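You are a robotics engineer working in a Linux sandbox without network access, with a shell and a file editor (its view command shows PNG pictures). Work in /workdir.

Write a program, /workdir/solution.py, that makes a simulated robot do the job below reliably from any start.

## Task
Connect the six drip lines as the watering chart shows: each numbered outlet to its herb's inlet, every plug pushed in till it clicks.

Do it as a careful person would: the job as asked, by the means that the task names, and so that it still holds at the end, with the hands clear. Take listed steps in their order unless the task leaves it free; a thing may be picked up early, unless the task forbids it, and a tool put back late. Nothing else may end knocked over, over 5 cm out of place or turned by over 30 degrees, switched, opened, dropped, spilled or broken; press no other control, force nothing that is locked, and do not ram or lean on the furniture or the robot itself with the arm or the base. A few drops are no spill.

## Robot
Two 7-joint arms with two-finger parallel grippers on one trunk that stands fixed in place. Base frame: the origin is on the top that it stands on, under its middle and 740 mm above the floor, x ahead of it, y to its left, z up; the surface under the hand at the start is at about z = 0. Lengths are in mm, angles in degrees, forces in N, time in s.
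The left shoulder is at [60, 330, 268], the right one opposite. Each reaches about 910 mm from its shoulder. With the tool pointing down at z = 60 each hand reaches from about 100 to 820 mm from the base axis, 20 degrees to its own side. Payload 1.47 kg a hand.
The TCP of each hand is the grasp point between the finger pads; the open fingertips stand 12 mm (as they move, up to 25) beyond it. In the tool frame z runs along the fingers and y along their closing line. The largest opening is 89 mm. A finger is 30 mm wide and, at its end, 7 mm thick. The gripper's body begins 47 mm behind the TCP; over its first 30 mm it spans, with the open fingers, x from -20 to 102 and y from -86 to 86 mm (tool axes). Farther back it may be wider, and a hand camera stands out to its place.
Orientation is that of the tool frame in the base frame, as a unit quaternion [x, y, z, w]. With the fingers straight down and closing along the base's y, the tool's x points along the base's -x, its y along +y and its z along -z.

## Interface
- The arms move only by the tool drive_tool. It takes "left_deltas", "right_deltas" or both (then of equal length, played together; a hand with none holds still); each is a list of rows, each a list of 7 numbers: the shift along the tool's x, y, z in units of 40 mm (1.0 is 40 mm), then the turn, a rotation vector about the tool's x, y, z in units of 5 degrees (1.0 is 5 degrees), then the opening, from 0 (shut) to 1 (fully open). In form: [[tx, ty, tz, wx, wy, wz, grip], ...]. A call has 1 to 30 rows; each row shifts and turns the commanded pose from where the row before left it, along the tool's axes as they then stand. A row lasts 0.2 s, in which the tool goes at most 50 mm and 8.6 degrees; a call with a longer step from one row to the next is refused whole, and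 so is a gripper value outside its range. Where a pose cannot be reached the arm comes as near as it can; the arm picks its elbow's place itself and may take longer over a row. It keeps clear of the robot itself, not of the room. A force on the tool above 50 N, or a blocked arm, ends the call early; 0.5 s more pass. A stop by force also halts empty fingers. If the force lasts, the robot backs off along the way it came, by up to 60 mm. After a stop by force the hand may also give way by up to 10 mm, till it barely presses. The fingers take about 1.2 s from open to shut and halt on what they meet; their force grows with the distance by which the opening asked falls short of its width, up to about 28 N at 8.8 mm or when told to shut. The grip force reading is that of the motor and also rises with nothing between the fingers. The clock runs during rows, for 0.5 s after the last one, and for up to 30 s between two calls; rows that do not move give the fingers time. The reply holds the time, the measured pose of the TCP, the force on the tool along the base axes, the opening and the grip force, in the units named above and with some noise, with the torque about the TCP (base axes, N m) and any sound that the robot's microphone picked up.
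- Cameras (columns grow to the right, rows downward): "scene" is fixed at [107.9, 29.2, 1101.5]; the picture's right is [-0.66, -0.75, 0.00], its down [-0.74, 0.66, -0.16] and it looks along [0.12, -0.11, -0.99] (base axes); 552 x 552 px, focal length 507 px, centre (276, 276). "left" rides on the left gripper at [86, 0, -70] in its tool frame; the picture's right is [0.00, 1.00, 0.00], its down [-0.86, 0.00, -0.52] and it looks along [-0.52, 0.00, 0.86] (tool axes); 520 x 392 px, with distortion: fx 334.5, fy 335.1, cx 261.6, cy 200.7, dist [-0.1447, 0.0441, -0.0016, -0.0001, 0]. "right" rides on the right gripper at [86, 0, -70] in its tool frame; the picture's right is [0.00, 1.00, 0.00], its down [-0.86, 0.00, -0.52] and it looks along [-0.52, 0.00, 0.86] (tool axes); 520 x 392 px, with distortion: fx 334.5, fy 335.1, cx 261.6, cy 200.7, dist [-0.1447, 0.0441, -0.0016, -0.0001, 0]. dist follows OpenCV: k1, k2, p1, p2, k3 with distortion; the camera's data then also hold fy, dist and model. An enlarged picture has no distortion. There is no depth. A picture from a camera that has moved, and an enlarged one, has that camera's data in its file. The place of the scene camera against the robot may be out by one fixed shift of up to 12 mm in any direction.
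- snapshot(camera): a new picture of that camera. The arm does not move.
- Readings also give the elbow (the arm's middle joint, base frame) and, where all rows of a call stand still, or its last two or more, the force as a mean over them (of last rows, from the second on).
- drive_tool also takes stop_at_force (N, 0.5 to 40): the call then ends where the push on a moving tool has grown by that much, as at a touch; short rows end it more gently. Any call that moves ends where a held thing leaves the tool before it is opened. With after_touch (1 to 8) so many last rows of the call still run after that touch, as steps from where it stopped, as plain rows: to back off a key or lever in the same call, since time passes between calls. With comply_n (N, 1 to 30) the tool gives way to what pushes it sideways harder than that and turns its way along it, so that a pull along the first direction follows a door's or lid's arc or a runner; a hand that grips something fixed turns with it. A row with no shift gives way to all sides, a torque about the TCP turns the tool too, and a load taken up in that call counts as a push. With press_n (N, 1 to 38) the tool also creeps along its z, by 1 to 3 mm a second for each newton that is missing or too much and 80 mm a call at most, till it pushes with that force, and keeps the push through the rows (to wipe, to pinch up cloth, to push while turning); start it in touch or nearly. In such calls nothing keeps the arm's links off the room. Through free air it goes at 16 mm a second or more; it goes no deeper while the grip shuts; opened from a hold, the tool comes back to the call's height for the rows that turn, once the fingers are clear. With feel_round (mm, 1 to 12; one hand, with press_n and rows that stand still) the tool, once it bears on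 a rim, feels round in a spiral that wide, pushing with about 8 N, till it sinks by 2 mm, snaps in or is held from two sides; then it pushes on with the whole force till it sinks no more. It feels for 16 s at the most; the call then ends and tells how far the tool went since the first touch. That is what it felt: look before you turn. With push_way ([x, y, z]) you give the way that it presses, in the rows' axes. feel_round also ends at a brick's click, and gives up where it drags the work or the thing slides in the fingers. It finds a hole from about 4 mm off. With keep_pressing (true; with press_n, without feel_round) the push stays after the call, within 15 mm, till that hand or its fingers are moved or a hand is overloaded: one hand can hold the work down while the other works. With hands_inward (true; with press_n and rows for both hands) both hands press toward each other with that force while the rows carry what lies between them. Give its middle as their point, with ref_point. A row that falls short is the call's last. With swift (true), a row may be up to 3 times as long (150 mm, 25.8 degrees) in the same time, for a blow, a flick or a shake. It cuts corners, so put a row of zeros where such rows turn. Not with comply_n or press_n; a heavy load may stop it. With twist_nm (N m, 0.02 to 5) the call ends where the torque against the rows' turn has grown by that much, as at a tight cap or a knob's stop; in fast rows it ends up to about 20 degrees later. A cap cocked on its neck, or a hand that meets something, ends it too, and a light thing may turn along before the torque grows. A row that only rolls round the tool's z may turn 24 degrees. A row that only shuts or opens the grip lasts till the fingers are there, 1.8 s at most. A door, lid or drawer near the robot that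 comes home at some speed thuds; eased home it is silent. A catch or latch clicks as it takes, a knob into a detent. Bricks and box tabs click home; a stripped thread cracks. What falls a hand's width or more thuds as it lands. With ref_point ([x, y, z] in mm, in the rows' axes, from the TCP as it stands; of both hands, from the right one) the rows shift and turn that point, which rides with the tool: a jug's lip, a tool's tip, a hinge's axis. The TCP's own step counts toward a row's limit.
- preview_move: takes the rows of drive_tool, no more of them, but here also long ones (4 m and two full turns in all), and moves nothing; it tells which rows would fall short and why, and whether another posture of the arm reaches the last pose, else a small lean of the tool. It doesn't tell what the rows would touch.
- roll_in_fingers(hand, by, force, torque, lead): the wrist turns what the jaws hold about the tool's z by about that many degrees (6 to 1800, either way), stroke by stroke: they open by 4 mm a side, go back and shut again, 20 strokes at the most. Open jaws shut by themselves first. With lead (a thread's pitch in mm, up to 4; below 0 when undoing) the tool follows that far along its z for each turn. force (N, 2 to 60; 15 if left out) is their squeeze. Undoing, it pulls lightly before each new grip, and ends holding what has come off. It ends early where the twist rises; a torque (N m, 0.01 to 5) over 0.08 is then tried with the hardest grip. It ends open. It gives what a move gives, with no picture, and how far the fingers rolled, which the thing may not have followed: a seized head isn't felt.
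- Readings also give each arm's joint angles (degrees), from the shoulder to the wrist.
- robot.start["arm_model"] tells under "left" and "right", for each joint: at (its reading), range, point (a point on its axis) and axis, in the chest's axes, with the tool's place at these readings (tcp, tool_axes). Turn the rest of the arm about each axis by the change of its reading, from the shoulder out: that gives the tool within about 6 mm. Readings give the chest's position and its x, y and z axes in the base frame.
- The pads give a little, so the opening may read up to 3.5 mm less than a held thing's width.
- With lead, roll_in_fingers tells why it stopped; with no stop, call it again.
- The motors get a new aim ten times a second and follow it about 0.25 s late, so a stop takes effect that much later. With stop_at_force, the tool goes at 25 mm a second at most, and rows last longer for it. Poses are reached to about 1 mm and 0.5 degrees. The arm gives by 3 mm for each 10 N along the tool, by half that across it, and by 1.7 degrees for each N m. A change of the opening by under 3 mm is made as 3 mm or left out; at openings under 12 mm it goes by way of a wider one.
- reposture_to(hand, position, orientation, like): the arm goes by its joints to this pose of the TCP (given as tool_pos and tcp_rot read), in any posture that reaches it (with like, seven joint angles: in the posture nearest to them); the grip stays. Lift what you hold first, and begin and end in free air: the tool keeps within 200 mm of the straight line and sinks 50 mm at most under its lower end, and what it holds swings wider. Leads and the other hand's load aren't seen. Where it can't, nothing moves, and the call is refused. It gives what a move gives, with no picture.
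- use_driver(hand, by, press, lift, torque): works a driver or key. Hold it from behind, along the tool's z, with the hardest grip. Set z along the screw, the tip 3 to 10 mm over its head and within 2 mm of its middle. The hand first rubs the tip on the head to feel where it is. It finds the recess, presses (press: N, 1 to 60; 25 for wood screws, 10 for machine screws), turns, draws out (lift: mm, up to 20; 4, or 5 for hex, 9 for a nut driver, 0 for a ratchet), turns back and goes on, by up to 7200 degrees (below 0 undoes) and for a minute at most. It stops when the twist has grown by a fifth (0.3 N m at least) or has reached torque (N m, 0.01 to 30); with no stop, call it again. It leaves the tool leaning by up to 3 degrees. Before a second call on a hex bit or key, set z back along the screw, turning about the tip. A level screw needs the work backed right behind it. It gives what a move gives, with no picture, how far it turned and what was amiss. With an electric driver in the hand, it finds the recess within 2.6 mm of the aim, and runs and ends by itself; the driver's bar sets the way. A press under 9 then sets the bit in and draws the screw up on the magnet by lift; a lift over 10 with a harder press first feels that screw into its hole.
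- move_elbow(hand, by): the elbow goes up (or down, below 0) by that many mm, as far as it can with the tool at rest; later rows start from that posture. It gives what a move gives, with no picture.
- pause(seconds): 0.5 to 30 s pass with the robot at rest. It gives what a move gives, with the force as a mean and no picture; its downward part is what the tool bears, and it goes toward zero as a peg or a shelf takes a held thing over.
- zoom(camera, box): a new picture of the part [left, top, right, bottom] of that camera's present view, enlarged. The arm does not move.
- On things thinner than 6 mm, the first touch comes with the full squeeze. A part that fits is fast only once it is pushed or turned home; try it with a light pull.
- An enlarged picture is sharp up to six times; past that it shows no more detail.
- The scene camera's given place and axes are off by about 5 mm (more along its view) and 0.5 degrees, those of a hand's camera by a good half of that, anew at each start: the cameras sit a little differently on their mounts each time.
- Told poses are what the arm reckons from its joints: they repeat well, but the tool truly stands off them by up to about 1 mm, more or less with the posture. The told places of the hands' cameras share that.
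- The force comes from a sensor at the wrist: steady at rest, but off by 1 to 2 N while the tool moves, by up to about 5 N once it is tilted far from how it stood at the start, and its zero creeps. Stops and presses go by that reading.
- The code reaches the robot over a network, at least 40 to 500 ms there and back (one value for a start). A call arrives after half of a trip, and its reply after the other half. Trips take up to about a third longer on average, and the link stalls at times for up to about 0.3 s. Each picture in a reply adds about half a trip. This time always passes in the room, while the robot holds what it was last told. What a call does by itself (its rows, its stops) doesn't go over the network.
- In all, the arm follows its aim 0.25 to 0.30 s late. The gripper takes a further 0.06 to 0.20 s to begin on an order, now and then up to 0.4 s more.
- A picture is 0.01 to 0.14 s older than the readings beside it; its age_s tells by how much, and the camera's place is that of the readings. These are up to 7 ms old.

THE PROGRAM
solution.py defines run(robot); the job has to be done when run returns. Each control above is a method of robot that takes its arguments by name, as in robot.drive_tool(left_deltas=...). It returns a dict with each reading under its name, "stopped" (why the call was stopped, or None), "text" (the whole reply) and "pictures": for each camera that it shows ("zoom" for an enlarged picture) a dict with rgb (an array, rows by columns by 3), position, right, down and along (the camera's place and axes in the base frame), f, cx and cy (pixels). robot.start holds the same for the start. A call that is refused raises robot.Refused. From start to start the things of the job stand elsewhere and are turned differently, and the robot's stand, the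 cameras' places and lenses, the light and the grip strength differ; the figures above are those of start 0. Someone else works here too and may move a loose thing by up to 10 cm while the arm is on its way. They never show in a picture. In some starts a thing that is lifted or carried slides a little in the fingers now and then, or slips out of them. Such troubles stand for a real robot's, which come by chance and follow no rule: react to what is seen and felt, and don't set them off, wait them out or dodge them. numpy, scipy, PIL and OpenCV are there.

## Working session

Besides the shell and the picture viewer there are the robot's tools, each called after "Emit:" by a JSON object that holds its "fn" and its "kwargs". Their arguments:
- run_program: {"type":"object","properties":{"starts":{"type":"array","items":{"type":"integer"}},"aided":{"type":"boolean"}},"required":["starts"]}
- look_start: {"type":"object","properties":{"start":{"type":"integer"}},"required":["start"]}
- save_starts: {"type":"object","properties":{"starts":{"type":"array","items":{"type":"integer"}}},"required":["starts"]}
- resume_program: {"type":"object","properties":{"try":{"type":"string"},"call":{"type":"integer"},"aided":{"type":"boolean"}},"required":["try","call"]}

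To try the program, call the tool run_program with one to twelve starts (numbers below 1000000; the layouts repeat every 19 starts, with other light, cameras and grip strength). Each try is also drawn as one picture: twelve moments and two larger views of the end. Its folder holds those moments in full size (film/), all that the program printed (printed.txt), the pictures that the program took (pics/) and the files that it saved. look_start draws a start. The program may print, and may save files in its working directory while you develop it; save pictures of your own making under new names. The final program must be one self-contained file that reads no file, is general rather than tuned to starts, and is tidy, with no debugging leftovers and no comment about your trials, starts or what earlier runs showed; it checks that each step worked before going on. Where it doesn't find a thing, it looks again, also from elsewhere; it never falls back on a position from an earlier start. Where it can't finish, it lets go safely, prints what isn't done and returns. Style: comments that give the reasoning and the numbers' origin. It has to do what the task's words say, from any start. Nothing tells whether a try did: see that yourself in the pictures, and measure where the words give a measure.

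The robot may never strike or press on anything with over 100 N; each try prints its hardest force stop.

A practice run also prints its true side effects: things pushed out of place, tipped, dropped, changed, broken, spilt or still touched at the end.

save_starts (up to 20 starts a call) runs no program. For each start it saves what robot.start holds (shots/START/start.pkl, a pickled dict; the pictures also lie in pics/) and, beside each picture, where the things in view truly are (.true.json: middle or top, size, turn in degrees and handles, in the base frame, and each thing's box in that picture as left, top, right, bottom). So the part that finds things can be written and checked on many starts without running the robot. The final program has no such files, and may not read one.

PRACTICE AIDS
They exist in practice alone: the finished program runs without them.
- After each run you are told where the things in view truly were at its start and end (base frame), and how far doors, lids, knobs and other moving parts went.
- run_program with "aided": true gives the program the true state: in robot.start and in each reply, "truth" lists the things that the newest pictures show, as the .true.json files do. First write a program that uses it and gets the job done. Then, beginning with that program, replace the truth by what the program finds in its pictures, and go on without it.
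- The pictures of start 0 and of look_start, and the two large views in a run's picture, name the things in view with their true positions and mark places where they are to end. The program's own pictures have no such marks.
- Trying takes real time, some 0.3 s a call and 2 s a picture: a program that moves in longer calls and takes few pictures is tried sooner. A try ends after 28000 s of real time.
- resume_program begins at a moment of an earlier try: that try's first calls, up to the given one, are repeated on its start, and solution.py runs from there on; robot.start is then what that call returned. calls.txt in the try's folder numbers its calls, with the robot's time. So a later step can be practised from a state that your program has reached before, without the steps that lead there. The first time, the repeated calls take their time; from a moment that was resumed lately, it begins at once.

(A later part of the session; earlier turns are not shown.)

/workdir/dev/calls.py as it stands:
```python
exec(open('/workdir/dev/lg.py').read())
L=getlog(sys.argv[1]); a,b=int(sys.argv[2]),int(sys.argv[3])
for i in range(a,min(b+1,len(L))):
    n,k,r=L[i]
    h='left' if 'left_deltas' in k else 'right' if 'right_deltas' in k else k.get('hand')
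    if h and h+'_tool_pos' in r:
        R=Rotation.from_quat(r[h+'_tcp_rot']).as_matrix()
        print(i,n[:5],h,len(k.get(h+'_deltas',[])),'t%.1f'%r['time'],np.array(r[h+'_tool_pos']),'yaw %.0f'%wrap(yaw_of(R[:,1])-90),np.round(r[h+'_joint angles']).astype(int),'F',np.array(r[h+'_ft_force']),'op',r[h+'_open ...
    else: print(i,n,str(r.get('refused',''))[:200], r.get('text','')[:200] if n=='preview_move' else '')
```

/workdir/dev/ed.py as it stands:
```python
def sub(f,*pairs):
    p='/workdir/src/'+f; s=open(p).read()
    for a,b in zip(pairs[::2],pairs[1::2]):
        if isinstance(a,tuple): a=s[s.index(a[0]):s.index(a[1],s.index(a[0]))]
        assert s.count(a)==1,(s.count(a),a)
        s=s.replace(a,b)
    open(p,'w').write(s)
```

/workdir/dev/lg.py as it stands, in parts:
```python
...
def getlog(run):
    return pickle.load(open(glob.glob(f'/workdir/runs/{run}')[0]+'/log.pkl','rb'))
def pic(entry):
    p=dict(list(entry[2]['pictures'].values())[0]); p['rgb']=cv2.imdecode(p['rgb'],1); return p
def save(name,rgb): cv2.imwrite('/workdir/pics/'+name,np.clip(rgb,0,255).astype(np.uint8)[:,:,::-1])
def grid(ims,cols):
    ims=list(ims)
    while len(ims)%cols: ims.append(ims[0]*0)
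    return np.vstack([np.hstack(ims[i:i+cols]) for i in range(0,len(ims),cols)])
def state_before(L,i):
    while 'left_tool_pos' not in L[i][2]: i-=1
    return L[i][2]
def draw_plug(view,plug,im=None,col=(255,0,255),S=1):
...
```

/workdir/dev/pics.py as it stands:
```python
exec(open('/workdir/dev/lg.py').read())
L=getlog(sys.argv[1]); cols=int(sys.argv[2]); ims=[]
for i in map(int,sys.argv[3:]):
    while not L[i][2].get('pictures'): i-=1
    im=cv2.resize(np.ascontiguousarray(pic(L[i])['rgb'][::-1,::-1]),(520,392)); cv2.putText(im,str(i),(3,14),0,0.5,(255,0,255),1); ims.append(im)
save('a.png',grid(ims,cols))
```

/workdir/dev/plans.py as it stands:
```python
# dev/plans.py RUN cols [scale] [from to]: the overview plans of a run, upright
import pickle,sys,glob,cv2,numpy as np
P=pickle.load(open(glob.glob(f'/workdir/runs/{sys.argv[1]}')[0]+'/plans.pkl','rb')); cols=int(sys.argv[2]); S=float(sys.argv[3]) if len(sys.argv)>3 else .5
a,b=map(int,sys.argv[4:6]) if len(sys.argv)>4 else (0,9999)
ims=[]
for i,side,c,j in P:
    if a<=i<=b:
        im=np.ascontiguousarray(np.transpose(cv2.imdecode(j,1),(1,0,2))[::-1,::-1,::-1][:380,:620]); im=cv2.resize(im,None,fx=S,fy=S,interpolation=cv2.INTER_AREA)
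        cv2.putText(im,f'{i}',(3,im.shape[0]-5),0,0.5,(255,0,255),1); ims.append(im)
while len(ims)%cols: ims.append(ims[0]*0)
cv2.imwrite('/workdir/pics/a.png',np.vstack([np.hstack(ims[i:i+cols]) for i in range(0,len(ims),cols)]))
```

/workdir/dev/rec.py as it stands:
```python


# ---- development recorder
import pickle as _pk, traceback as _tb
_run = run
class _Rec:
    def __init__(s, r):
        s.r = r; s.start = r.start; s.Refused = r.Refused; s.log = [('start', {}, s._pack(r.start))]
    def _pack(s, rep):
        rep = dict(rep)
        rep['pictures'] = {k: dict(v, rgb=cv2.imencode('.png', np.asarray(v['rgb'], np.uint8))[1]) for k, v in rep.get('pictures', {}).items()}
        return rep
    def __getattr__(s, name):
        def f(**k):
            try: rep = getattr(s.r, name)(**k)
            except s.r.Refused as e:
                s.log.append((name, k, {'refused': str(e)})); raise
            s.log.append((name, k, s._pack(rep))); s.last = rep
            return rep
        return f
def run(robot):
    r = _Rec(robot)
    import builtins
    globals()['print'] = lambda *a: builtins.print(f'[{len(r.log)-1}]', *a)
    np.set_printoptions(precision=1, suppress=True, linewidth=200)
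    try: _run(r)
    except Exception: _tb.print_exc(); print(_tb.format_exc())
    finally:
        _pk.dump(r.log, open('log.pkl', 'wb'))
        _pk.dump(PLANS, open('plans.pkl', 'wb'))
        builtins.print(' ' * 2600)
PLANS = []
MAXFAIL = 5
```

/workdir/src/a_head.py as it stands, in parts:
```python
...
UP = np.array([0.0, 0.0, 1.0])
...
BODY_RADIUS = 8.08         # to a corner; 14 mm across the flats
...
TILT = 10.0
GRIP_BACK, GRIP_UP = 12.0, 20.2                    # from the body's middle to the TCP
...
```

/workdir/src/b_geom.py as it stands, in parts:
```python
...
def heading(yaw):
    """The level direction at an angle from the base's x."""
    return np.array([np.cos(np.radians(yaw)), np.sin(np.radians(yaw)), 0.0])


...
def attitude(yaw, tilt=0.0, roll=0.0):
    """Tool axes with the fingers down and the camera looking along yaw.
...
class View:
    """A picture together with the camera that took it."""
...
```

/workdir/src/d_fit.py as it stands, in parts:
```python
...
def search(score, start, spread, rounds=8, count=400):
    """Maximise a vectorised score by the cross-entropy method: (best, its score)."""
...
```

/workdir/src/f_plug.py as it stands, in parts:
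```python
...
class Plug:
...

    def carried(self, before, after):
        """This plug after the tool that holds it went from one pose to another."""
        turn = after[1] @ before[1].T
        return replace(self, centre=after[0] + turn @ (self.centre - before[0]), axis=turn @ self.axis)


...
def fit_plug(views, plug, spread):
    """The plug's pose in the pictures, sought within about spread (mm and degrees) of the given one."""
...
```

```bash
cd /workdir && cat > /tmp/e.py <<'E'
exec(open('/workdir/dev/ed.py').read())
sub('f_plug.py','    def carried(','''    def is_near(self, other, within):
        return self.colour == other.colour and np.linalg.norm(self.centre - other.centre) < within

    def carried(''')
E
python3 /tmp/e.py
cat > dev/build.sh <<'E'
cd /workdir && cat src/*.py dev/rec.py > solution.py && python3 dev/lint.py
E
cat > dev/lint.py <<'E'
# crude check: names and attributes that are used but defined nowhere, and definitions never used
import ast,glob,builtins,re,numpy as np,cv2,itertools,contextlib
from scipy import ndimage
from scipy.spatial.transform import Rotation
src=''.join(l for f in sorted(glob.glob('/workdir/src/*.py')) for l in open(f) if not l.rstrip().endswith('#DBG'))
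t=ast.parse(src); d=set(); u=set(); au=set()
for n in ast.walk(t):
    if isinstance(n,(ast.FunctionDef,ast.ClassDef)): d.add(n.name)
    elif isinstance(n,ast.Name): (u if isinstance(n.ctx,ast.Load) else d).add(n.id)
    elif isinstance(n,ast.arg): d.add(n.arg)
    elif isinstance(n,ast.alias): d.add(n.asname or n.name)
    elif isinstance(n,ast.ExceptHandler) and n.name: d.add(n.name)
    elif isinstance(n,ast.Attribute): (au if isinstance(n.ctx,ast.Load) else d).add(n.attr)
known=set().union(*[dir(o) for o in (np,np.ndarray,np.linalg,np.random,np.random.default_rng(),cv2,itertools,contextlib,ndimage,Rotation,str,list,dict,set)])
print('undefined',u-d-set(dir(builtins)),au-d-known-{'Refused'}); print('unused',d-u-au-{'_','run','__init__'})
print('long',[i+1 for i,l in enumerate(src.split('\n')) if len(l)>120],'lines',src.count('\n'))
E
sh dev/build.sh; grep loose runs/015_start*/printed.txt | grep -v File| cut -c1-300; python3 dev/pics.py 015_start6 2 26 27; cp pics/a.png pics/b.png;  python3 dev/plans.py 015_start6 1 1; python3 -c "
import cv2,numpy as np
a=cv2.imread('pics/a.png');b=cv2.imread('pics/b.png');a=cv2.resize(a,(640,392));cv2.imwrite('pics/a.png',np.hstack([b,a]))"
```

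```text
undefined set() set()
unused {'BOOT'}
long [] lines 1314
runs/015_start0/printed.txt:[28] loose 1 r(251,105|96 0.78 0.80) o(328,108|88 0.99 0.19) y(271,108|88 0.98 0.92) g(288,170|88 0.99 0.00) b(212,198|88 0.99 0.00) w(345,193|88 0.98 0.00)
runs/015_start0/printed.txt:    return min((step for side, plan in self.plans.items() for plug in self.loose[side]
runs/015_start0/printed.txt:    return min((step for side, plan in self.plans.items() for plug in self.loose[side]
runs/015_start6/printed.txt:[27] loose 1 r(204,310|88 0.99 0.00) o(321,299|88 0.98 0.38) y(278,292|88 1.00 0.00) g(305,371|88 0.99 0.00) b(235,397|88 0.99 0.00) w(356,367|88 0.91 0.00)
runs/015_start6/printed.txt:    return min((step for side, plan in self.plans.items() for plug in self.loose[side]
runs/015_start6/printed.txt:    return min((step for side, plan in self.plans.items() for plug in self.loose[side]
```

View /workdir/pics/a.png

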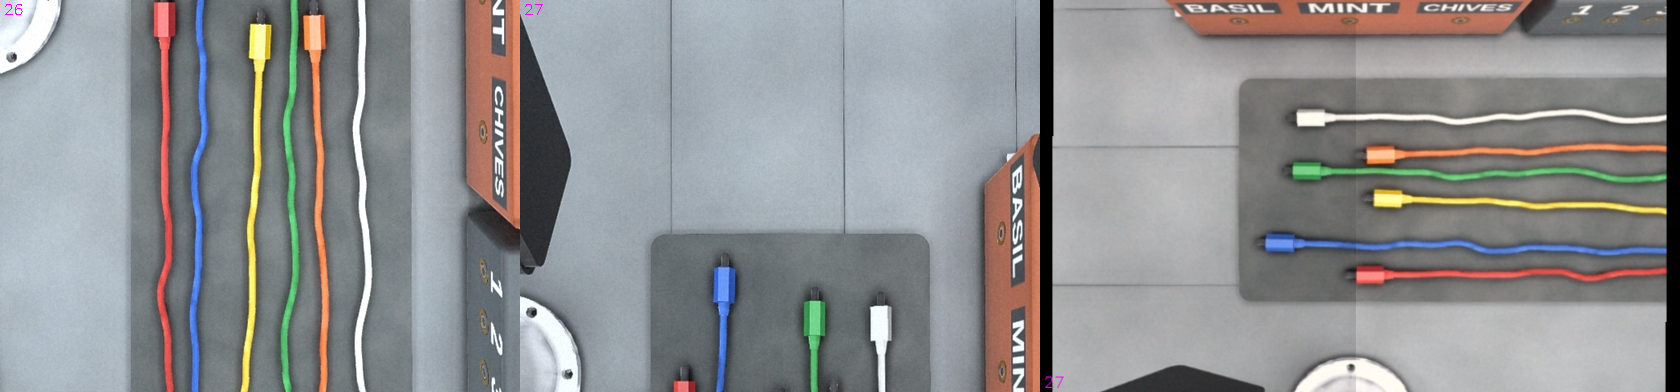

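Emit:
{"fn": "run_program", "kwargs": {"starts": [6,0], "aided": true}}

```text
start 6: the program ran to its end; ended at 449 s after 273 calls; force stops 0; side effects: none; picture: runs/016_start6/film.png
truly, at the start (base frame, mm): red drip line middle [205.0, 5.0, 5.0]; red plug middle [205.0, 312.0, 9.0], turned -113.0 degrees; red plug middle [205.0, -302.0, 9.0], turned -46.0 degrees; blue drip line middle [228.0, 92.0, 5.0]; blue plug middle [236.0, 399.0, 9.0], turned -141.0 degrees; blue plug middle [220.0, -215.0, 9.0], turned -97.0 degrees; yellow drip line middle [266.0, -12.0, 5.0]; yellow plug middle [279.0, 295.0, 9.0], turned -43.0 degrees; yellow plug middle [254.0, -319.0, 9.0], turned -112.0 degrees; green drip line middle [301.0, 66.0, 5.0]; green plug middle [306.0, 373.0, 9.0], turned -77.0 degrees; green plug middle [296.0, -241.0, 9.0], turned -79.0 degrees; orange drip line middle [330.0, -5.0, 5.0]; orange plug middle [321.0, 302.0, 9.0], turned -39.0 degrees; orange plug middle [340.0, -312.0, 9.0], turned -108.0 degrees; white drip line middle [359.0, 62.0, 5.0]
truly, at the end (base frame, mm): red drip line middle [205.0, 5.0, 5.0]; red plug middle [205.0, 312.0, 9.0], turned -111.0 degrees; red plug middle [205.0, -302.0, 9.0], turned -90.0 degrees; blue drip line middle [271.0, -131.0, 13.0]; blue plug middle [428.0, 93.0, 42.0], turned -87.0 degrees; blue plug middle [227.0, -428.0, 8.0], turned -177.0 degrees; yellow drip line middle [280.0, 245.0, 12.0]; yellow plug middle [309.0, 517.0, 7.0], turned -104.0 degrees; yellow plug middle [427.0, 129.0, 42.0], turned 92.0 degrees; green drip line middle [289.0, 74.0, 5.0]; green plug middle [305.0, 379.0, 9.0], turned -73.0 degrees; green plug middle [297.0, -229.0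, 9.0], turned -59.0 degrees; orange drip line middle [322.0, 97.0, 12.0]; orange plug middle [333.0, 359.0, 9.0], turned -8.0 degrees; orange plug middle [427.0, -13.0, 42.0], turned -92.0 degrees; white drip line middle [392.0, 34.0, 44.0]

start 0: the program ran to its end; ended at 388 s after 227 calls; force stops 0; side effects: none; picture: runs/016_start0/film.png
truly, at the start (base frame, mm): red drip line middle [236.0, -199.0, 5.0]; red plug middle [254.0, 107.0, 9.0], turned -3.0 degrees; red plug middle [223.0, -506.0, 9.0], turned -117.0 degrees; blue drip line middle [207.0, -108.0, 5.0]; blue plug middle [212.0, 199.0, 9.0], turned -57.0 degrees; blue plug middle [213.0, -414.0, 9.0], turned -117.0 degrees; yellow drip line middle [277.0, -196.0, 7.0]; yellow plug middle [271.0, 110.0, 9.0], turned 2.0 degrees; yellow plug middle [278.0, -503.0, 9.0], turned -177.0 degrees; green drip line middle [282.0, -135.0, 8.0]; green plug middle [288.0, 172.0, 9.0], turned -1.0 degrees; green plug middle [236.0, -437.0, 9.0], turned 169.0 degrees; orange drip line middle [335.0, -197.0, 5.0]; orange plug middle [328.0, 110.0, 9.0], turned -69.0 degrees; orange plug middle [342.0, -504.0, 9.0], turned -93.0 degrees; white drip line middle [348.0, -113.0, 5.0]
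truly, at the end (base frame, mm): red drip line middle [261.0, 12.0, 12.0]; red plug middle [240.0, 283.0, 7.0], turned -172.0 degrees; red plug middle [428.0, -142.0, 42.0], turned -88.0 degrees; blue drip line middle [201.0, -107.0, 5.0]; blue plug middle [212.0, 199.0, 9.0], turned -112.0 degrees; blue plug middle [212.0, -413.0, 9.0], turned -117.0 degrees; yellow drip line middle [288.0, 11.0, 13.0]; yellow plug middle [250.0, 311.0, 7.0], turned 3.0 degrees; yellow plug middle [428.0, -214.0, 42.0], turned -92.0 degrees; green drip line middle [323.0, -253.0, 19.0]; green plug middle [427.0, -178.0, 43.0], turned -93.0 degrees; green plug middle [266.0, -506.0, 11.0], turned -3.0 degrees; orange drip line middle [343.0, -186.0, 7.0]; orange plug middle [323.0, 108.0, 9.0], turned 20.0 degrees; orange plug middle [302.0, -487.0, 9.0], turned -180.0 degrees; white drip line middle [391.0, -254.0, 13.0]
```

```bash
cd /workdir; for s in 6 0; do echo == $s; grep -E "STEP|Trying|Stopped|done|All six|Error|shift|felt|fall short" runs/016_start$s/printed.txt | cut -c1-220; done
```

```text
== 6
[31] STEP t=55 27.3 white [356. 367.   9.] ('outlet 2 from the left', 'left', False)
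[52] felt 3.7 [ 3.7 -0.2 -0.2] [ 0.1 -0.1 -0.4] stopped in row 2 (left hand): it sank and bears again, or is held from two sides; the commanded pose is now the measured one
[71] Trying again: the white plug sits badly in the fingers.
[77] STEP t=123 33.0 orange [ 339. -312.    9.] ('outlet 5 from the left', 'right', False)
[107] STEP t=168 36.8 white [ 341. -424.    9.] ('outlet 3 from the left', 'right', False)
[125] felt 6.6 [6.6 0.5 0.2] [-0.3  0.   0.1] stopped in row 2 (right hand): it sank and bears again, or is held from two sides; the commanded pose is now the measured one
[142] STEP t=230 46.0 green [300. 377.   9.] ('outlet 2 from the left', 'left', False)
[157] Trying again: the green line is not in the fingers.
[163] STEP t=261 64.6 yellow [ 253. -319.    9.] ('outlet 1 from the left', 'right', False)
[195] STEP t=311 65.7 green [301. 377.   9.] ('outlet 2 from the left', 'left', True)
[213] Trying again: the green line is not in the fingers.
[218] STEP t=348 67.6 blue [235. 397.   9.] ('outlet 2 from the left', 'left', True)
[249] STEP t=394 86.3 green [304. 377.   9.] ('outlet 4 from the left', 'right', False)
[253] Trying again: the right arm fell short.
[258] STEP t=416 99.0 green [303. 377.   9.] None
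[264] Trying again: the green line is not in the fingers.
[270] STEP t=437 101.3 red [ 204. -301.    9.] ('inlet 6 from the left', 'right', True)
[272] Trying again: the right wrist did not turn over.
[273] Not done: no plug is in inlet 1 from the left, inlet 2 from the left, inlet 3 from the left, outlet 4 from the left, outlet 6 from the left, inlet 4 from the left, inlet 5 from the left, inlet 6 from the left.
== 0
[32] STEP t=61 30.9 white [345. 193.   9.] ('outlet 2 from the left', 'left', False)
[51] felt 7.6 [ 7.6 -0.6 -1.4] [-0.9  0.3  0.3] stopped in row 2 (left hand): it sank and bears again, or is held from two sides; the commanded pose is now the measured one
[69] STEP t=120 44.4 orange [ 340. -505.    9.] ('outlet 5 from the left', 'right', False)
[77] Trying again: the orange line is not in the fingers.
[83] STEP t=144 51.3 green [288. 170.   9.] ('outlet 4 from the left', 'right', False)
[87] Trying again: the right arm fell short.
[91] STEP t=165 53.1 yellow [ 278. -502.    9.] ('outlet 5 from the left', 'right', False)
[122] STEP t=208 71.2 orange [ 339. -506.    9.] ('outlet 3 from the left', 'right', False)
[130] shift [-21.5  20.9   0. ] length 128 drawn [0. 0. 0.]
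[136] STEP t=236 59.6 orange [ 308. -485.    9.] ('outlet 3 from the left', 'right', False)
[144] Trying again: the orange line is not in the fingers.
[150] STEP t=258 71.1 green [289. 171.   9.] ('outlet 4 from the left', 'left', False)
[182] STEP t=303 74.0 red [ 220. -506.    9.] ('outlet 3 from the left', 'right', True)
[205] felt 5.6 [ 5.6 -0.4  3.6] [-1.3 -0.2  1.1] stopped in row 2 (right hand): it sank and bears again, or is held from two sides; the commanded pose is now the measured one
[218] STEP t=365 78.1 blue [212. 198.   9.] ('outlet 6 from the left', 'right', True)
[222] Trying again: the right arm fell short.
[224] Trying again: the right arm fell short.
[226] Trying again: the right arm fell short.
[227] Not done: no plug is in inlet 1 from the left, inlet 2 from the left, inlet 3 from the left, outlet 1 from the left, outlet 6 from the left, inlet 4 from the left, inlet 5 from the left, inlet 6 from the left.
```

```bash
cd /workdir && grep -E "^\[(3[1-9]|[4-7][0-9])\]" runs/016_start6/printed.txt | cut -c1-170; grep -hE -B1 "pinched" runs/016_start*/printed.txt | cut -c1-200; python3 dev/plans.py 016_start6 4 0.55; cp pics/a.png pics/b.png;  python3 dev/plans.py 016_start0 4 0.55
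```

```text
[31] loose -1 r(204,-301|-87 0.99 0.00) o(339,-312|-87 0.99 0.00) y(252,-318|-96 0.97 0.00) g(296,-240|-87 0.97 0.00) b(220,-214|-87 0.98 0.41) w(359,-245|-87 0.96 0.00)
[31] STEP t=55 27.3 white [356. 367.   9.] ('outlet 2 from the left', 'left', False)
[34] close [357.  368.1   9.9] yaw 90.5 pitch -0.0 roll -0.0 clarity 4.05 crowding 0.00
[37] pick [356.9 368.3   9.2] yaw 90.4 pitch -0.1 roll 0.2 clarity 3.91 lean 0 [ 74.7 -52.1 -78.  156.9 -70.3  67.8 -38. ]
[40] short 0.3 [ 0.1 -0.4  1.2] [ 0.  -0.2 -0.3]
[41] shut 15.6 [0.4 0.7 4. ] None
[47] in hand [-4.  -0.1  3. ] tip [-4.  -0.7  2.5] yaw -1.3 pitch -1.0 roll 8.5 clarity 3.15 opening 15.6
[49] in hand [-0.4 -0.3 -0.2] tip [-0.4 -0.5 -0.1] yaw -0.3 pitch 0.2 roll 8.5 clarity 3.14 opening 15.6
[49] ring [-1.7  1.   1.7] clarity 2.07 [129.6 -56.3 -90.5 142.1 -80.4  63.5 -88.4]
[51] entered -2.5 [-2.5 -0.5 -0.9] [ 0.  -0.2 -0.3] True
[52] felt 3.7 [ 3.7 -0.2 -0.2] [ 0.1 -0.1 -0.4] stopped in row 2 (left hand): it sank and bears again, or is held from two sides; the commanded pose is now the measured o
[52]    push 3.7 [ 0.   0.5 -0.7] [-0.2  1.6  0.4]
[53]    push 3.9 [-6.9  1.6  0.2] [-0.2  0.1  0. ]
[54]    push 3.9 [-8.9  1.5 -0.3] [0.  0.1 0.3]
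[55]    push 4.3 [-13.    1.2   0.1] [0.  0.4 0.3]
[56]    push 4.6 [-16.1   2.7   1.8] [0.2 0.2 0.1]
[57]    push 5.4 [-20.2   0.3   1.2] [-0.3  0.1  0.1]
[58]    push 5.4 [-24.7   2.7   3.9] [0.2 0.2 0.1]
[59]    push 5.7 [-27.1   0.8   2.9] [0.2 0.4 0. ]
[60]    push 9.0 [-25.2  -0.2   4.5] [-0.1  0.1  0. ]
[61]    push 9.5 [-28.2   0.4   2.7] [-0.1  0.4  0.2]
[62]    push 15.4 [-26.4   2.    5.7] [ 0.1 -0.8 -0.1]
[64] clicked False depth 15.3 [15.3 -0.4  4.5] [-3.8 -2.9 -3.2]
[67] in hand [-4.7 -0.1 -5.2] tip [-4.8 -0.  -6.9] yaw 0.2 pitch -3.9 roll 26.4 clarity 2.92 opening 14.5
[69] in hand [ 0.4  0.  -0.1] tip [ 0.4 -0.   0.3] yaw -0.1 pitch 0.9 roll 23.5 clarity 3.00 opening 14.5
[71] Trying again: the white plug sits badly in the fingers.
[77] loose -1 r(204,-302|-87 0.99 0.00) o(339,-312|-87 0.99 0.00) y(252,-319|-96 0.97 0.00) g(296,-241|-87 0.98 0.00) b(220,-214|-87 0.98 0.41) w(331,-419|-120 0.87 0.00)
[77] STEP t=123 33.0 orange [ 339. -312.    9.] ('outlet 5 from the left', 'right', False)
[79] close [ 340.4 -311.     9.1] yaw -88.7 pitch 0.4 roll -0.3 clarity 3.52 crowding 0.00
[76] short 3.9 [ 0.5 -0.2  4. ] [-0.3  0.1  0.5]
[77] pinched [ 339. -368.    5.] [ 339.5 -368.2   31. ] 1.9
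--
[129] short 0.8 [-0.8  0.6  1.5] [ 0.3 -0.2 -0.1]
[130] pinched [ 339. -379.    5.] [ 338.3 -378.5   28.6] 4.8
--
[143] short 1.3 [-0.2  0.   2.4] [ 0.1 -0.1 -0.3]
[144] pinched [ 308. -453.    5.] [ 307.8 -453.    29.3] 7.7
--
[156] short 8.1 [ 0.1 -0.1  9. ] [ 0.3  0.  -0.6]
[157] pinched [302. 350.   5.] [302.3 349.9  37.6] 0.0
--
[212] short 7.1 [-0.3  0.3  8.3] [ 0.3  0.1 -0.5]
[213] pinched [303. 350.   5.] [303.5 349.4  37. ] 0.0
--
[263] short 3.4 [0.3 0.4 4.5] [ 0.3  0.  -0.7]
[264] pinched [305. 349.   5.] [305.4 349.5  31.5] 8.7
```

View /workdir/pics/b.png

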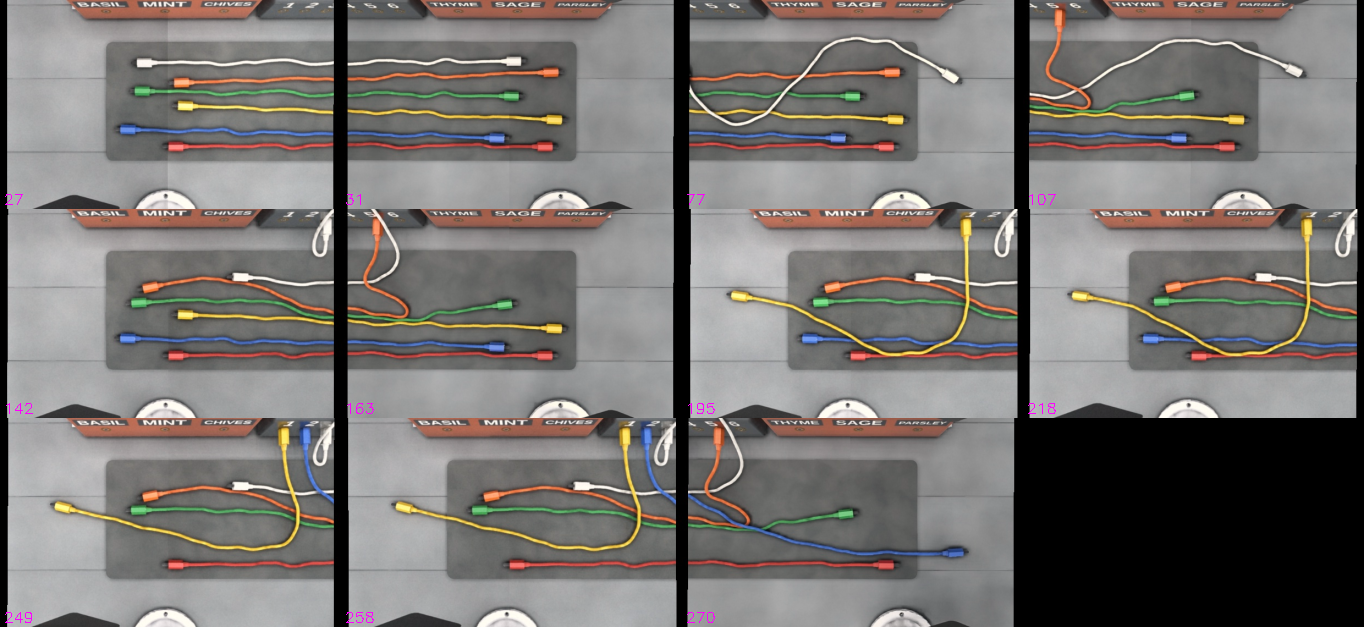

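View /workdir/pics/a.png

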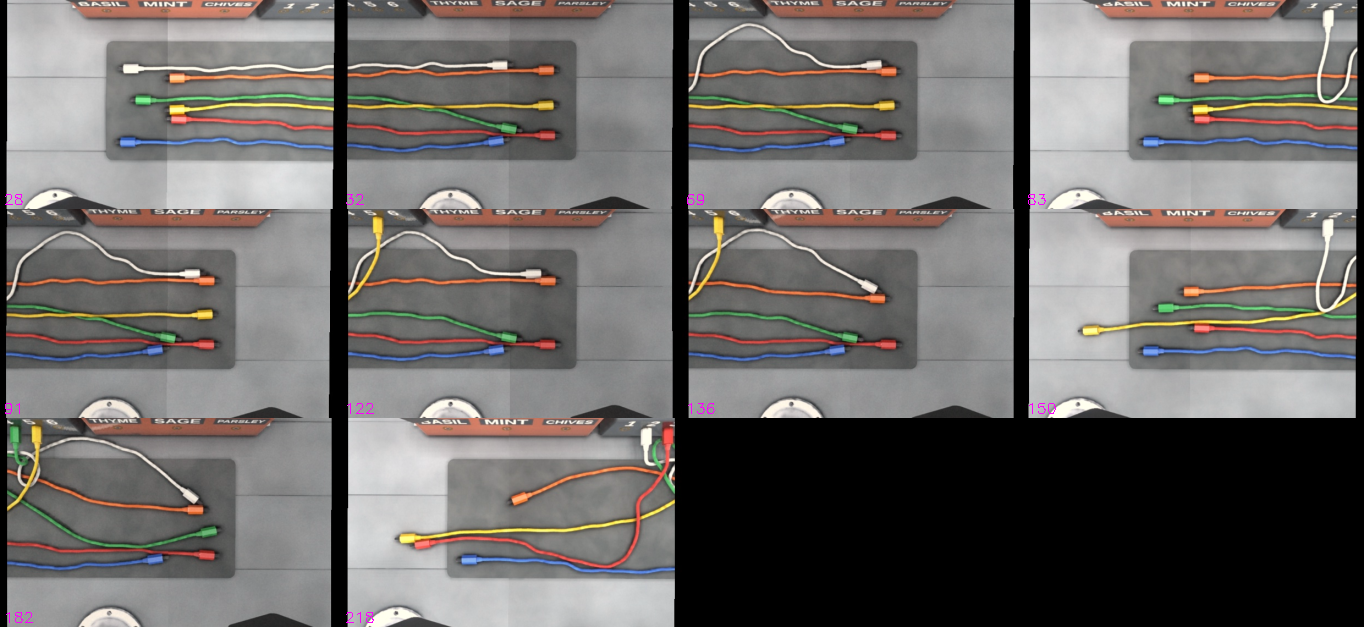

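```bash
cd /workdir && python3 dev/calls.py 016_start6 250 254 | cut -c1-230;  python3 dev/calls.py 016_start6 268 273 | cut -c1-230; echo; python3 dev/calls.py 016_start0 84 88 | cut -c1-230; python3 dev/calls.py 016_start0 219 227 | cut -c1-230; cat > dev/pushes.py <<'E'
import sys,re,glob
for f in sorted(glob.glob(f'/workdir/runs/{sys.argv[1]}/printed.txt')):
    print(f.split('/')[-2]); cur=''
    for l in open(f):
        if 'STEP' in l: who=' '.join(l.split()[4:5])+' '+(re.findall(r"'(\w+ \d)",l) or [''])[0]
        if 'in hand' in l: op=l.split()[-1]
        if 'entered' in l: cur=f'{l.split()[0]} {who} op{op} e{l.split()[2]}'
        if 'felt' in l: cur+=' felt'
        m=re.search(r'push (\S+) \[\s*(\S+)\s+(\S+)\s+([^\s\]]+)',l)
        if m: cur+=' %.1f:%.0f'%(float(m[1]),-float(m[2]))
        if 'clicked' in l: print('  ',cur,l.split()[2])
E
python3 dev/pushes.py '01[36]_*'
```

```text
250 drive left 8 t396.8 [280.3 498.8 299.5] yaw 90 [ 62 -45 -58 120 143 -89 104] F [ 0.1 -0.1 -0.8] op 88.8  
251 drive right 30 t404.1 [302.5 304.3 178.1] yaw 88 [  36   66   77   59  -64   89 -175] F [ 0.4 -0.6  0. ] op 20.5  
252 drive right 3 t405.2 [304.1 322.  164.8] yaw 88 [  41   80   98   51  -87  100 -175] F [ 0.5 -0.3  0.1] op 20.5  
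253 drive right 3 t406.1 [304.4 324.3 163.8] yaw 87 [  41   80   98   50  -87   99 -175] F [ 0.5 -0.9 -0.2] op 20.5  
254 drive right 30 t412.8 [ 289.8 -439.1  251.7] yaw -90 [-106   99  139  142  -53  125  -46] F [ 0.8 -0.3  0. ] op 20.5  
268 drive right 8 t437.1 [ 289.8 -277.8  385.2] yaw -90 [-96  89 145 133 -27 100 -30] F [-0.2 -0.9  0.6] op 88.8  
269 zoom  
270 zoom  
271 drive right 9 t442.1 [ 282.1 -500.1  299. ] yaw -90 [-111   93  142  131  -52  129  -58] F [ 0.4 -0.6  0. ] op 20.5  
272 repos right 0 t444.6 [ 369.8 -476.4  254. ] yaw -135 [-101   29   85  106  -11  106  -54] F [-0.2 -1.2  0.5] op 20.5  stopped (right hand): the arm was blocked; the commanded pose is now the measured one
273 drive right 13 t448.7 [ 279.7 -501.7  299.1] yaw -90 [-146   64  138  136  -37  100  -84] F [ 0.3 -0.1  0.1] op 20.5  

84 drive left 12 t147.5 [282.5 500.5 299.2] yaw 90 [ -18  -41  -14  139  -10   81 -117] F [-0.2  0.2 -0.3] op 88.8  
85 drive right 30 t154.3 [298.  121.8 180. ] yaw 88 [ 170  -45  -92  112  -48   70 -173] F [ 0.  -0.1  0.2] op 21.1  
86 drive right 3 t155.3 [296.6 141.6 164.4] yaw 88 [ 175  -57  -91  108  -59   76 -167] F [ 0.3  0.3 -0.6] op 21.1  
87 drive right 2 t156.1 [297.6 142.1 164.1] yaw 88 [ 175  -58  -90  108  -60   77 -167] F [ 0.   0.4 -0.3] op 21.1  
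88 drive right 30 t163.7 [ 292.4 -422.9  273.4] yaw -91 [ 47 -83 -55 138 -28  98 -71] F [ 0.3  0.3 -0.1] op 88.8  
219 drive left 12 t368.7 [279.8 501.2 300.1] yaw 90 [-141   69  138  135  -40  103  -80] F [-0.2 -0.2 -0.2] op 88.8  
220 drive right 30 t374.0 [299.2 -12.7 199.7] yaw 42 [176 -48 -90 107 130 -77  57] F [ 0.2 -0.6 -0.5] op 20.9  
221 drive right 3 t374.8 [300.2 -11.5 200.6] yaw 42 [176 -48 -90 107 130 -77  57] F [0.2 0.  0.2] op 20.9  
222 drive right 6 t375.6 [301.2 -10.6 200.6] yaw 42 [175 -48 -90 107 130 -77  57] F [-0.1 -0.6  0. ] op 20.9  
223 drive right 25 t382.4 [ 289.5 -470.4  363.9] yaw -90 [ 64 -37 -78  99 175 -95  81] F [ 0.2  0.3 -0.4] op 88.8  
224 drive right 1 t383.2 [ 289.5 -470.4  363.7] yaw -90 [ 64 -37 -78 100 175 -95  81] F [ 0.4  0.2 -0.6] op 88.8  
225 drive right 4 t384.6 [ 298.6 -476.3  363.9] yaw -90 [ 67 -36 -82  97 175 -95  79] F [ 0.1 -0.4 -0.2] op 88.8  
226 drive right 1 t385.5 [ 298.5 -476.2  363.9] yaw -90 [ 67 -36 -82  97 175 -95  79] F [ 0.1 -0.4 -0.2] op 88.8  
227 drive right 8 t387.7 [ 279.5 -500.8  300. ] yaw -90 [ 46 -29 -58 118 155 -80  86] F [ 0.2  0.  -0.5] op 88.8  
013_start6
   [44] white outlet 6 op14.5 e4.2 4.2:2 4.7:5 6.4:6 8.5:7 8.7:9 9.4:12 10.1:16 10.8:18 13.9:16 True
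   [81] green outlet 4 op15.2 e3.9 3.9:0 3.9:3 5.1:5 5.7:8 8.2:9 8.6:12 8.9:15 10.0:18 12.3:17 14.0:19 True
   [114] yellow outlet 1 op15.2 e3.0 3.0:-0 3.2:3 5.6:3 6.7:4 7.6:8 8.4:10 8.8:11 10.9:12 12.7:12 True
   [172] green inlet 6 op16.1 e3.7 3.7:0 4.9:3 7.3:5 8.4:7 9.2:11 9.8:14 10.7:17 10.8:18 14.8:15 True
   [206] yellow inlet 2 op14.0 e3.0 3.0:0 4.2:4 6.1:5 7.5:9 7.9:10 8.9:13 11.6:13 True
016_start0
   [50] white outlet 2 op15.1 e1.6 felt 7.6:1 7.8:5 7.8:10 7.8:14 8.1:17 8.4:20 8.5:22 8.5:25 12.6:22 True
   [108] yellow outlet 5 op14.9 e3.5 3.5:2 4.9:5 5.4:7 7.8:7 8.5:12 9.0:14 9.7:18 14.2:15 True
   [167] green outlet 4 op13.9 e3.6 3.6:-0 4.3:2 6.0:4 7.1:4 8.0:7 8.7:10 9.4:11 12.2:10 True
   [204] red outlet 3 op15.1 e0.3 felt 5.6:-1 5.4:4 5.5:8 5.7:13 6.5:14 10.3:14 True
016_start6
   [51] white outlet 2 op15.6 e-2.5 felt 3.7:-0 3.9:7 3.9:9 4.3:13 4.6:16 5.4:20 5.4:25 5.7:27 9.0:25 9.5:28 15.4:26 False
   [94] orange outlet 5 op15.2 e3.5 3.5:2 4.7:4 6.9:4 8.1:7 9.3:10 11.3:11 12.9:11 True
   [124] white outlet 3 op14.5 e1.1 felt 6.6:-0 6.3:5 6.3:9 6.4:11 6.9:15 7.3:17 7.8:20 11.9:17 True
   [180] yellow outlet 1 op15.2 e3.2 3.2:1 3.4:3 5.0:4 7.7:6 8.3:8 8.9:11 9.9:12 12.5:12 True
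   [235] blue outlet 2 op14.7 e3.1 3.1:0 3.5:3 5.4:4 7.7:6 8.9:9 9.5:11 12.4:10 13.7:14 True
```

```bash
cd /workdir && python3 dev/pics.py 016_start6 3 37 49 67 && cp pics/a.png pics/b.png && python3 dev/pics.py 016_start0 3 73 48 202 && python3 -c "
import cv2,numpy as np
cv2.imwrite('pics/a.png',np.vstack([cv2.imread('pics/b.png'),cv2.imread('pics/a.png')]))"
```

```text
(no output)
```

View /workdir/pics/a.png

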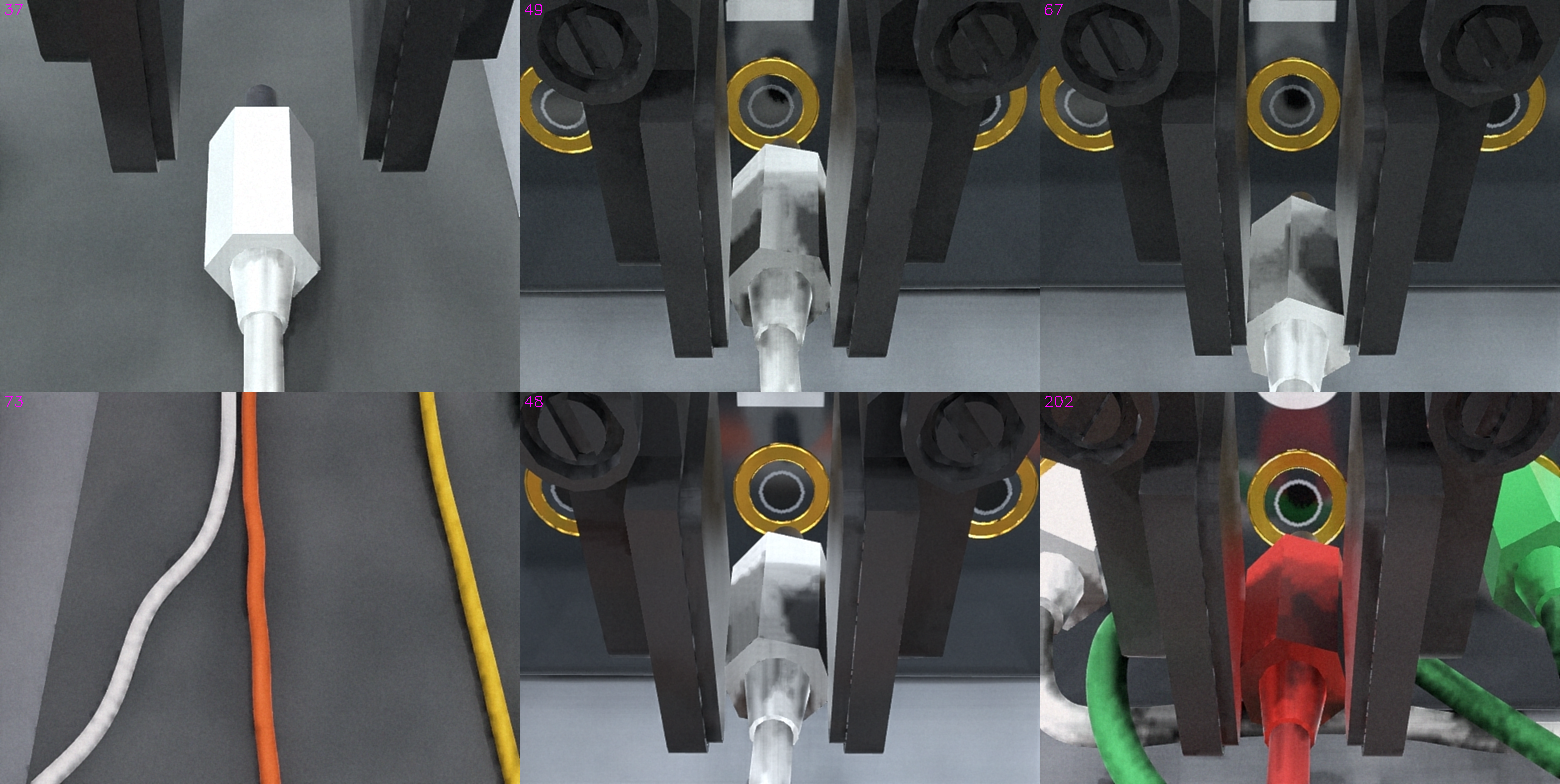

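```bash
cd /workdir && grep -h "in hand\|ring \[" runs/016_start*/printed.txt | cut -c1-150; cat > /tmp/t.py <<'E'
exec(open('/workdir/dev/lg.py').read())
L=getlog('016_start6'); print(L[272][2]['text'][:500]); print(L[272][2]['right_elbow'], L[271][2]['right_elbow'])
print(L[0][2]['arm_model']['left']['range'])
L=getlog('016_start0'); last=None
for i,(n,k,r) in enumerate(L):
    if 'left_deltas' in k:
        q=np.array(r['left_joint angles'])
        if last is None or abs(q-last).max()>25: print(i,np.round(r['left_tool_pos']),q.round(),np.round(r['left_elbow'])); last=q
E
python3 /tmp/t.py
```

```text
[48] in hand [-1.7 -0.4  1.3] tip [-1.7 -1.2  1.1] yaw -1.9 pitch -0.3 roll 11.0 clarity 3.37 opening 15.1
[48] ring [-1.1 -0.2  1.8] clarity 2.36 [  27.5   27.2   29.4  114.9  -34.    39.7 -100.4]
[106] in hand [-0.   0.2  0.1] tip [-0.   0.8  0.2] yaw 1.4 pitch 0.2 roll -23.0 clarity 2.89 opening 14.9
[106] ring [-1.4 -0.7  2.4] clarity 2.24 [ 101.7  -80.1  -83.3  153.9  -89.5   81.7 -103.1]
[165] in hand [-0.1  0.3  0.2] tip [-0.1 -0.2  0.1] yaw -1.0 pitch -0.2 roll 28.3 clarity 2.28 opening 13.9
[165] ring [-0.9  0.3  1.9] clarity 2.57 [ -94.5  -38.2  149.9  100.    13.9   41.7 -128.6]
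[200] in hand [-4.9 -0.8  3.8] tip [-5.  -1.7  1.7] yaw -2.1 pitch -4.8 roll 11.8 clarity 1.99 opening 15.1
[202] in hand [ 1.7  0.1 -1.6] tip [ 1.6 -0.  -0.1] yaw -0.3 pitch 3.6 roll 12.5 clarity 2.23 opening 15.1
[202] ring [-0.9 -0.3  1.3] clarity 2.31 [ 41.1  16.   -2.2 127.  160.7 -26.8  55.3]
[47] in hand [-4.  -0.1  3. ] tip [-4.  -0.7  2.5] yaw -1.3 pitch -1.0 roll 8.5 clarity 3.15 opening 15.6
[49] in hand [-0.4 -0.3 -0.2] tip [-0.4 -0.5 -0.1] yaw -0.3 pitch 0.2 roll 8.5 clarity 3.14 opening 15.6
[49] ring [-1.7  1.   1.7] clarity 2.07 [129.6 -56.3 -90.5 142.1 -80.4  63.5 -88.4]
[67] in hand [-4.7 -0.1 -5.2] tip [-4.8 -0.  -6.9] yaw 0.2 pitch -3.9 roll 26.4 clarity 2.92 opening 14.5
[69] in hand [ 0.4  0.  -0.1] tip [ 0.4 -0.   0.3] yaw -0.1 pitch 0.9 roll 23.5 clarity 3.00 opening 14.5
[92] in hand [ 0.8 -0.6  0.4] tip [ 0.8 -1.5  0.3] yaw -2.1 pitch -0.0 roll 14.7 clarity 2.47 opening 15.2
[92] ring [-1.2  0.7  0.8] clarity 2.25 [  10.5   12.3   34.   136.6  -29.7   28.9 -110.7]
[122] in hand [-0.3 -0.5  1.7] tip [-0.3  0.2  1.8] yaw 1.6 pitch 0.2 roll -17.9 clarity 2.73 opening 14.5
[122] ring [-0.3  0.4  0.6] clarity 2.03 [  0.7  29.7  53.5 122.5 -49.4  42.9 -92.5]
[178] in hand [ 0.9 -0.3  0.5] tip [0.9 0.2 0.4] yaw 1.3 pitch -0.1 roll -14.7 clarity 2.93 opening 15.2
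[178] ring [-1.   0.3  1. ] clarity 2.09 [  88.4   32.2  -34.3  110.7   14.9   37.6 -132.1]
[233] in hand [-0.4  1.  -1.7] tip [-0.4  1.4 -1.6] yaw 0.9 pitch 0.2 roll -16.3 clarity 2.34 opening 14.7
[233] ring [-2.   0.9  1.4] clarity 2.23 [ 34.   22.8   9.6 115.8 162.1 -35.8  56.5]
time: 444.6
left_tool_pos: [280.7, 498.8, 300.1]
left_tcp_rot: [0.707, -0.707, -0.001, -0.001]
left_ft_force: [0.0, -0.1, -0.9]
left_wrist_torque: [0.03, 0.0, -0.01]
left_opening: 21.2
left_grip_force: 0.0
left_joint angles: [58.3, -41.3, -58.8, 119.1, 145.4, -86.2, 99.8]
left_elbow: [7.1, 500.9, 506.0]
right_tool_pos: [369.8, -476.4, 254.0]
right_tcp_rot: [0.872, 0.371, -0.151, -0.282]
right_ft_force: [-0.2, -1.2, 0.5]
right_wrist_torque: [0.11, -0.04, -0.08]
right_opening: 20.5
right_grip_forc
[82.8, -482.0, 522.8] [-15.0, -616.8, 292.9]
[[-175.0, 175.0], [-116.0, 118.0], [-175.0, 175.0], [-3.0, 181.0], [-175.0, 175.0], [-95.0, 178.0], [-175.0, 175.0]]
3 [339.  13. 320.] [  17.  -13.   29.  114.    6.   78. -137.] [ 33. 312. 564.]
5 [280. 500. 299.] [ -23.  -41.  -10.  139.   -7.   81. -120.] [-84. 279. 524.]
16 [362. 482. 199.] [  -7.  -43.  -20.  164.  -28.   38. -152.] [-105.  328.  516.]
20 [345. 225. 197.] [  32.  -50.   -7.  168.  -22.   44. -140.] [-98. 435. 497.]
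22 [346.  69. 199.] [  36.  -24.   12.  151.  -17.   39. -120.] [ -7. 365. 556.]
24 [ 300. -159.  372.] [ 38.   5.  44.  98. -44.  76. -89.] [ 88. 263. 557.]
26 [291. 158. 384.] [ 23. -48.  -6. 137.  25.  81. -74.] [-108.  408.  501.]
29 [280. 500. 299.] [   4.  -48.  -28.  139.  -20.   85. -105.] [-123.  366.  500.]
34 [345. 222. 113.] [ 23. -21.  -0. 158.  -4.  44. -67.] [  9. 352. 560.]Traceback (most recent call last):
  File "/tmp/t.py", line 7, in <module>
    q=np.array(r['left_joint angles'])
               ~^^^^^^^^^^^^^^^^^^^^^
KeyError: 'left_joint angles'
```

```bash
cd /workdir && cat > dev/inhand.py <<'E'
exec(open('/workdir/dev/lg.py').read())
import re
def cases(pat):
    for d in sorted(glob.glob('/workdir/runs/'+pat)):
        L=getlog(d.split('/')[-1])
        for l in open(d+'/printed.txt'):
            if 'STEP' in l: col=l.split()[4]
            if 'in hand' in l:
                i=int(l[1:l.index(']')]); h=L[i][1]['camera']; s=state_before(L,i)
                p=np.array(s[h+'_tool_pos']); R=Rotation.from_quat(s[h+'_tcp_rot']).as_matrix()
                m=[np.array(re.findall(r'-?\d+\.\d*',x.split('mount')[1]),float) for x in open(d+'/printed.txt') if 'mount' in x][h=='left']
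                v=View(pic(L[i]),R@m)
                local = (GRIP_BACK * heading(0) - GRIP_UP * UP) @ attitude(0, TILT)
                yield d.split('/')[-1],i,v,Plug(col,p+R@local,R@(heading(0)@attitude(0,TILT))),s[h+'_opening']
E
cat > /tmp/t.py <<'E'
exec(open('/workdir/dev/inhand.py').read())
ims=[]
for run,i,v,g,op in cases('016_*'):
    if i not in (48,202,49,122): continue
    roll = np.degrees(np.arccos(np.clip((op + 0.25) / (2 * BODY_RADIUS), 0.866, 1)))
    a=fit_plug([v],replace(g,roll=30.0 if roll>20 else 0.),[3, 0.4, 2, 0.7, 6, 5])
    b=max((fit_plug([v],replace(g,roll=s*roll),[3, 0.4, 2, 0.7, 6, 2]) for s in (1,-1)),key=lambda p:p.clarity)
    c=max((fit_plug([v],replace(g,roll=s*roll),[3, 0.4, .4, 0.7, 6, 2]) for s in (1,-1)),key=lambda p:p.clarity)
    for p in (a,b,c): print(run,i,op,'%.0f'%roll,p.centre-g.centre,'yaw %.1f pitch %.1f roll %.1f cl %.2f'%(p.yaw,p.pitch,p.roll,p.clarity))
    ims+=[draw_plug(v,p,S=2)[250:720,350:650] for p in (a,c)]
save('a.png',grid(ims,4))
E
python3 /tmp/t.py
```

```text
016_start0 48 15.1 18 [-1.3 -0.4 -1.8] yaw -2.0 pitch -0.2 roll 10.8 cl 3.37
016_start0 48 15.1 18 [-4.6 -0.1  0.2] yaw -2.1 pitch -1.6 roll 13.9 cl 3.12
016_start0 48 15.1 18 [-5.1 -0.2  0.5] yaw -2.1 pitch -1.8 roll 13.8 cl 3.13
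016_start0 202 15.1 18 [-3.6 -0.6 -0.6] yaw -1.9 pitch 3.5 roll 12.7 cl 2.16
016_start0 202 15.1 18 [-5.7 -0.8  0.4] yaw -1.9 pitch 2.7 roll 17.3 cl 2.01
016_start0 202 15.1 18 [-5.1  0.   0.2] yaw -1.1 pitch 0.9 roll 24.2 cl 1.85
016_start6 49 15.6 11 [-4.5 -0.3  0. ] yaw -1.8 pitch -0.0 roll 9.0 cl 3.08
016_start6 49 15.6 11 [-4.  -0.4 -0.3] yaw -2.0 pitch 0.5 roll 8.4 cl 3.13
016_start6 49 15.6 11 [-4.5 -0.4  0.1] yaw -2.1 pitch -0.1 roll 8.2 cl 3.09
016_start6 122 14.5 24 [-5.9 -0.6  3.9] yaw -0.1 pitch -8.4 roll -23.1 cl 2.93
016_start6 122 14.5 24 [-5.3 -0.5  3.8] yaw -0.1 pitch -8.7 roll -20.0 cl 2.87
016_start6 122 14.5 24 [-1.1 -0.6  0.1] yaw 1.2 pitch -0.7 roll -18.6 cl 2.68
```

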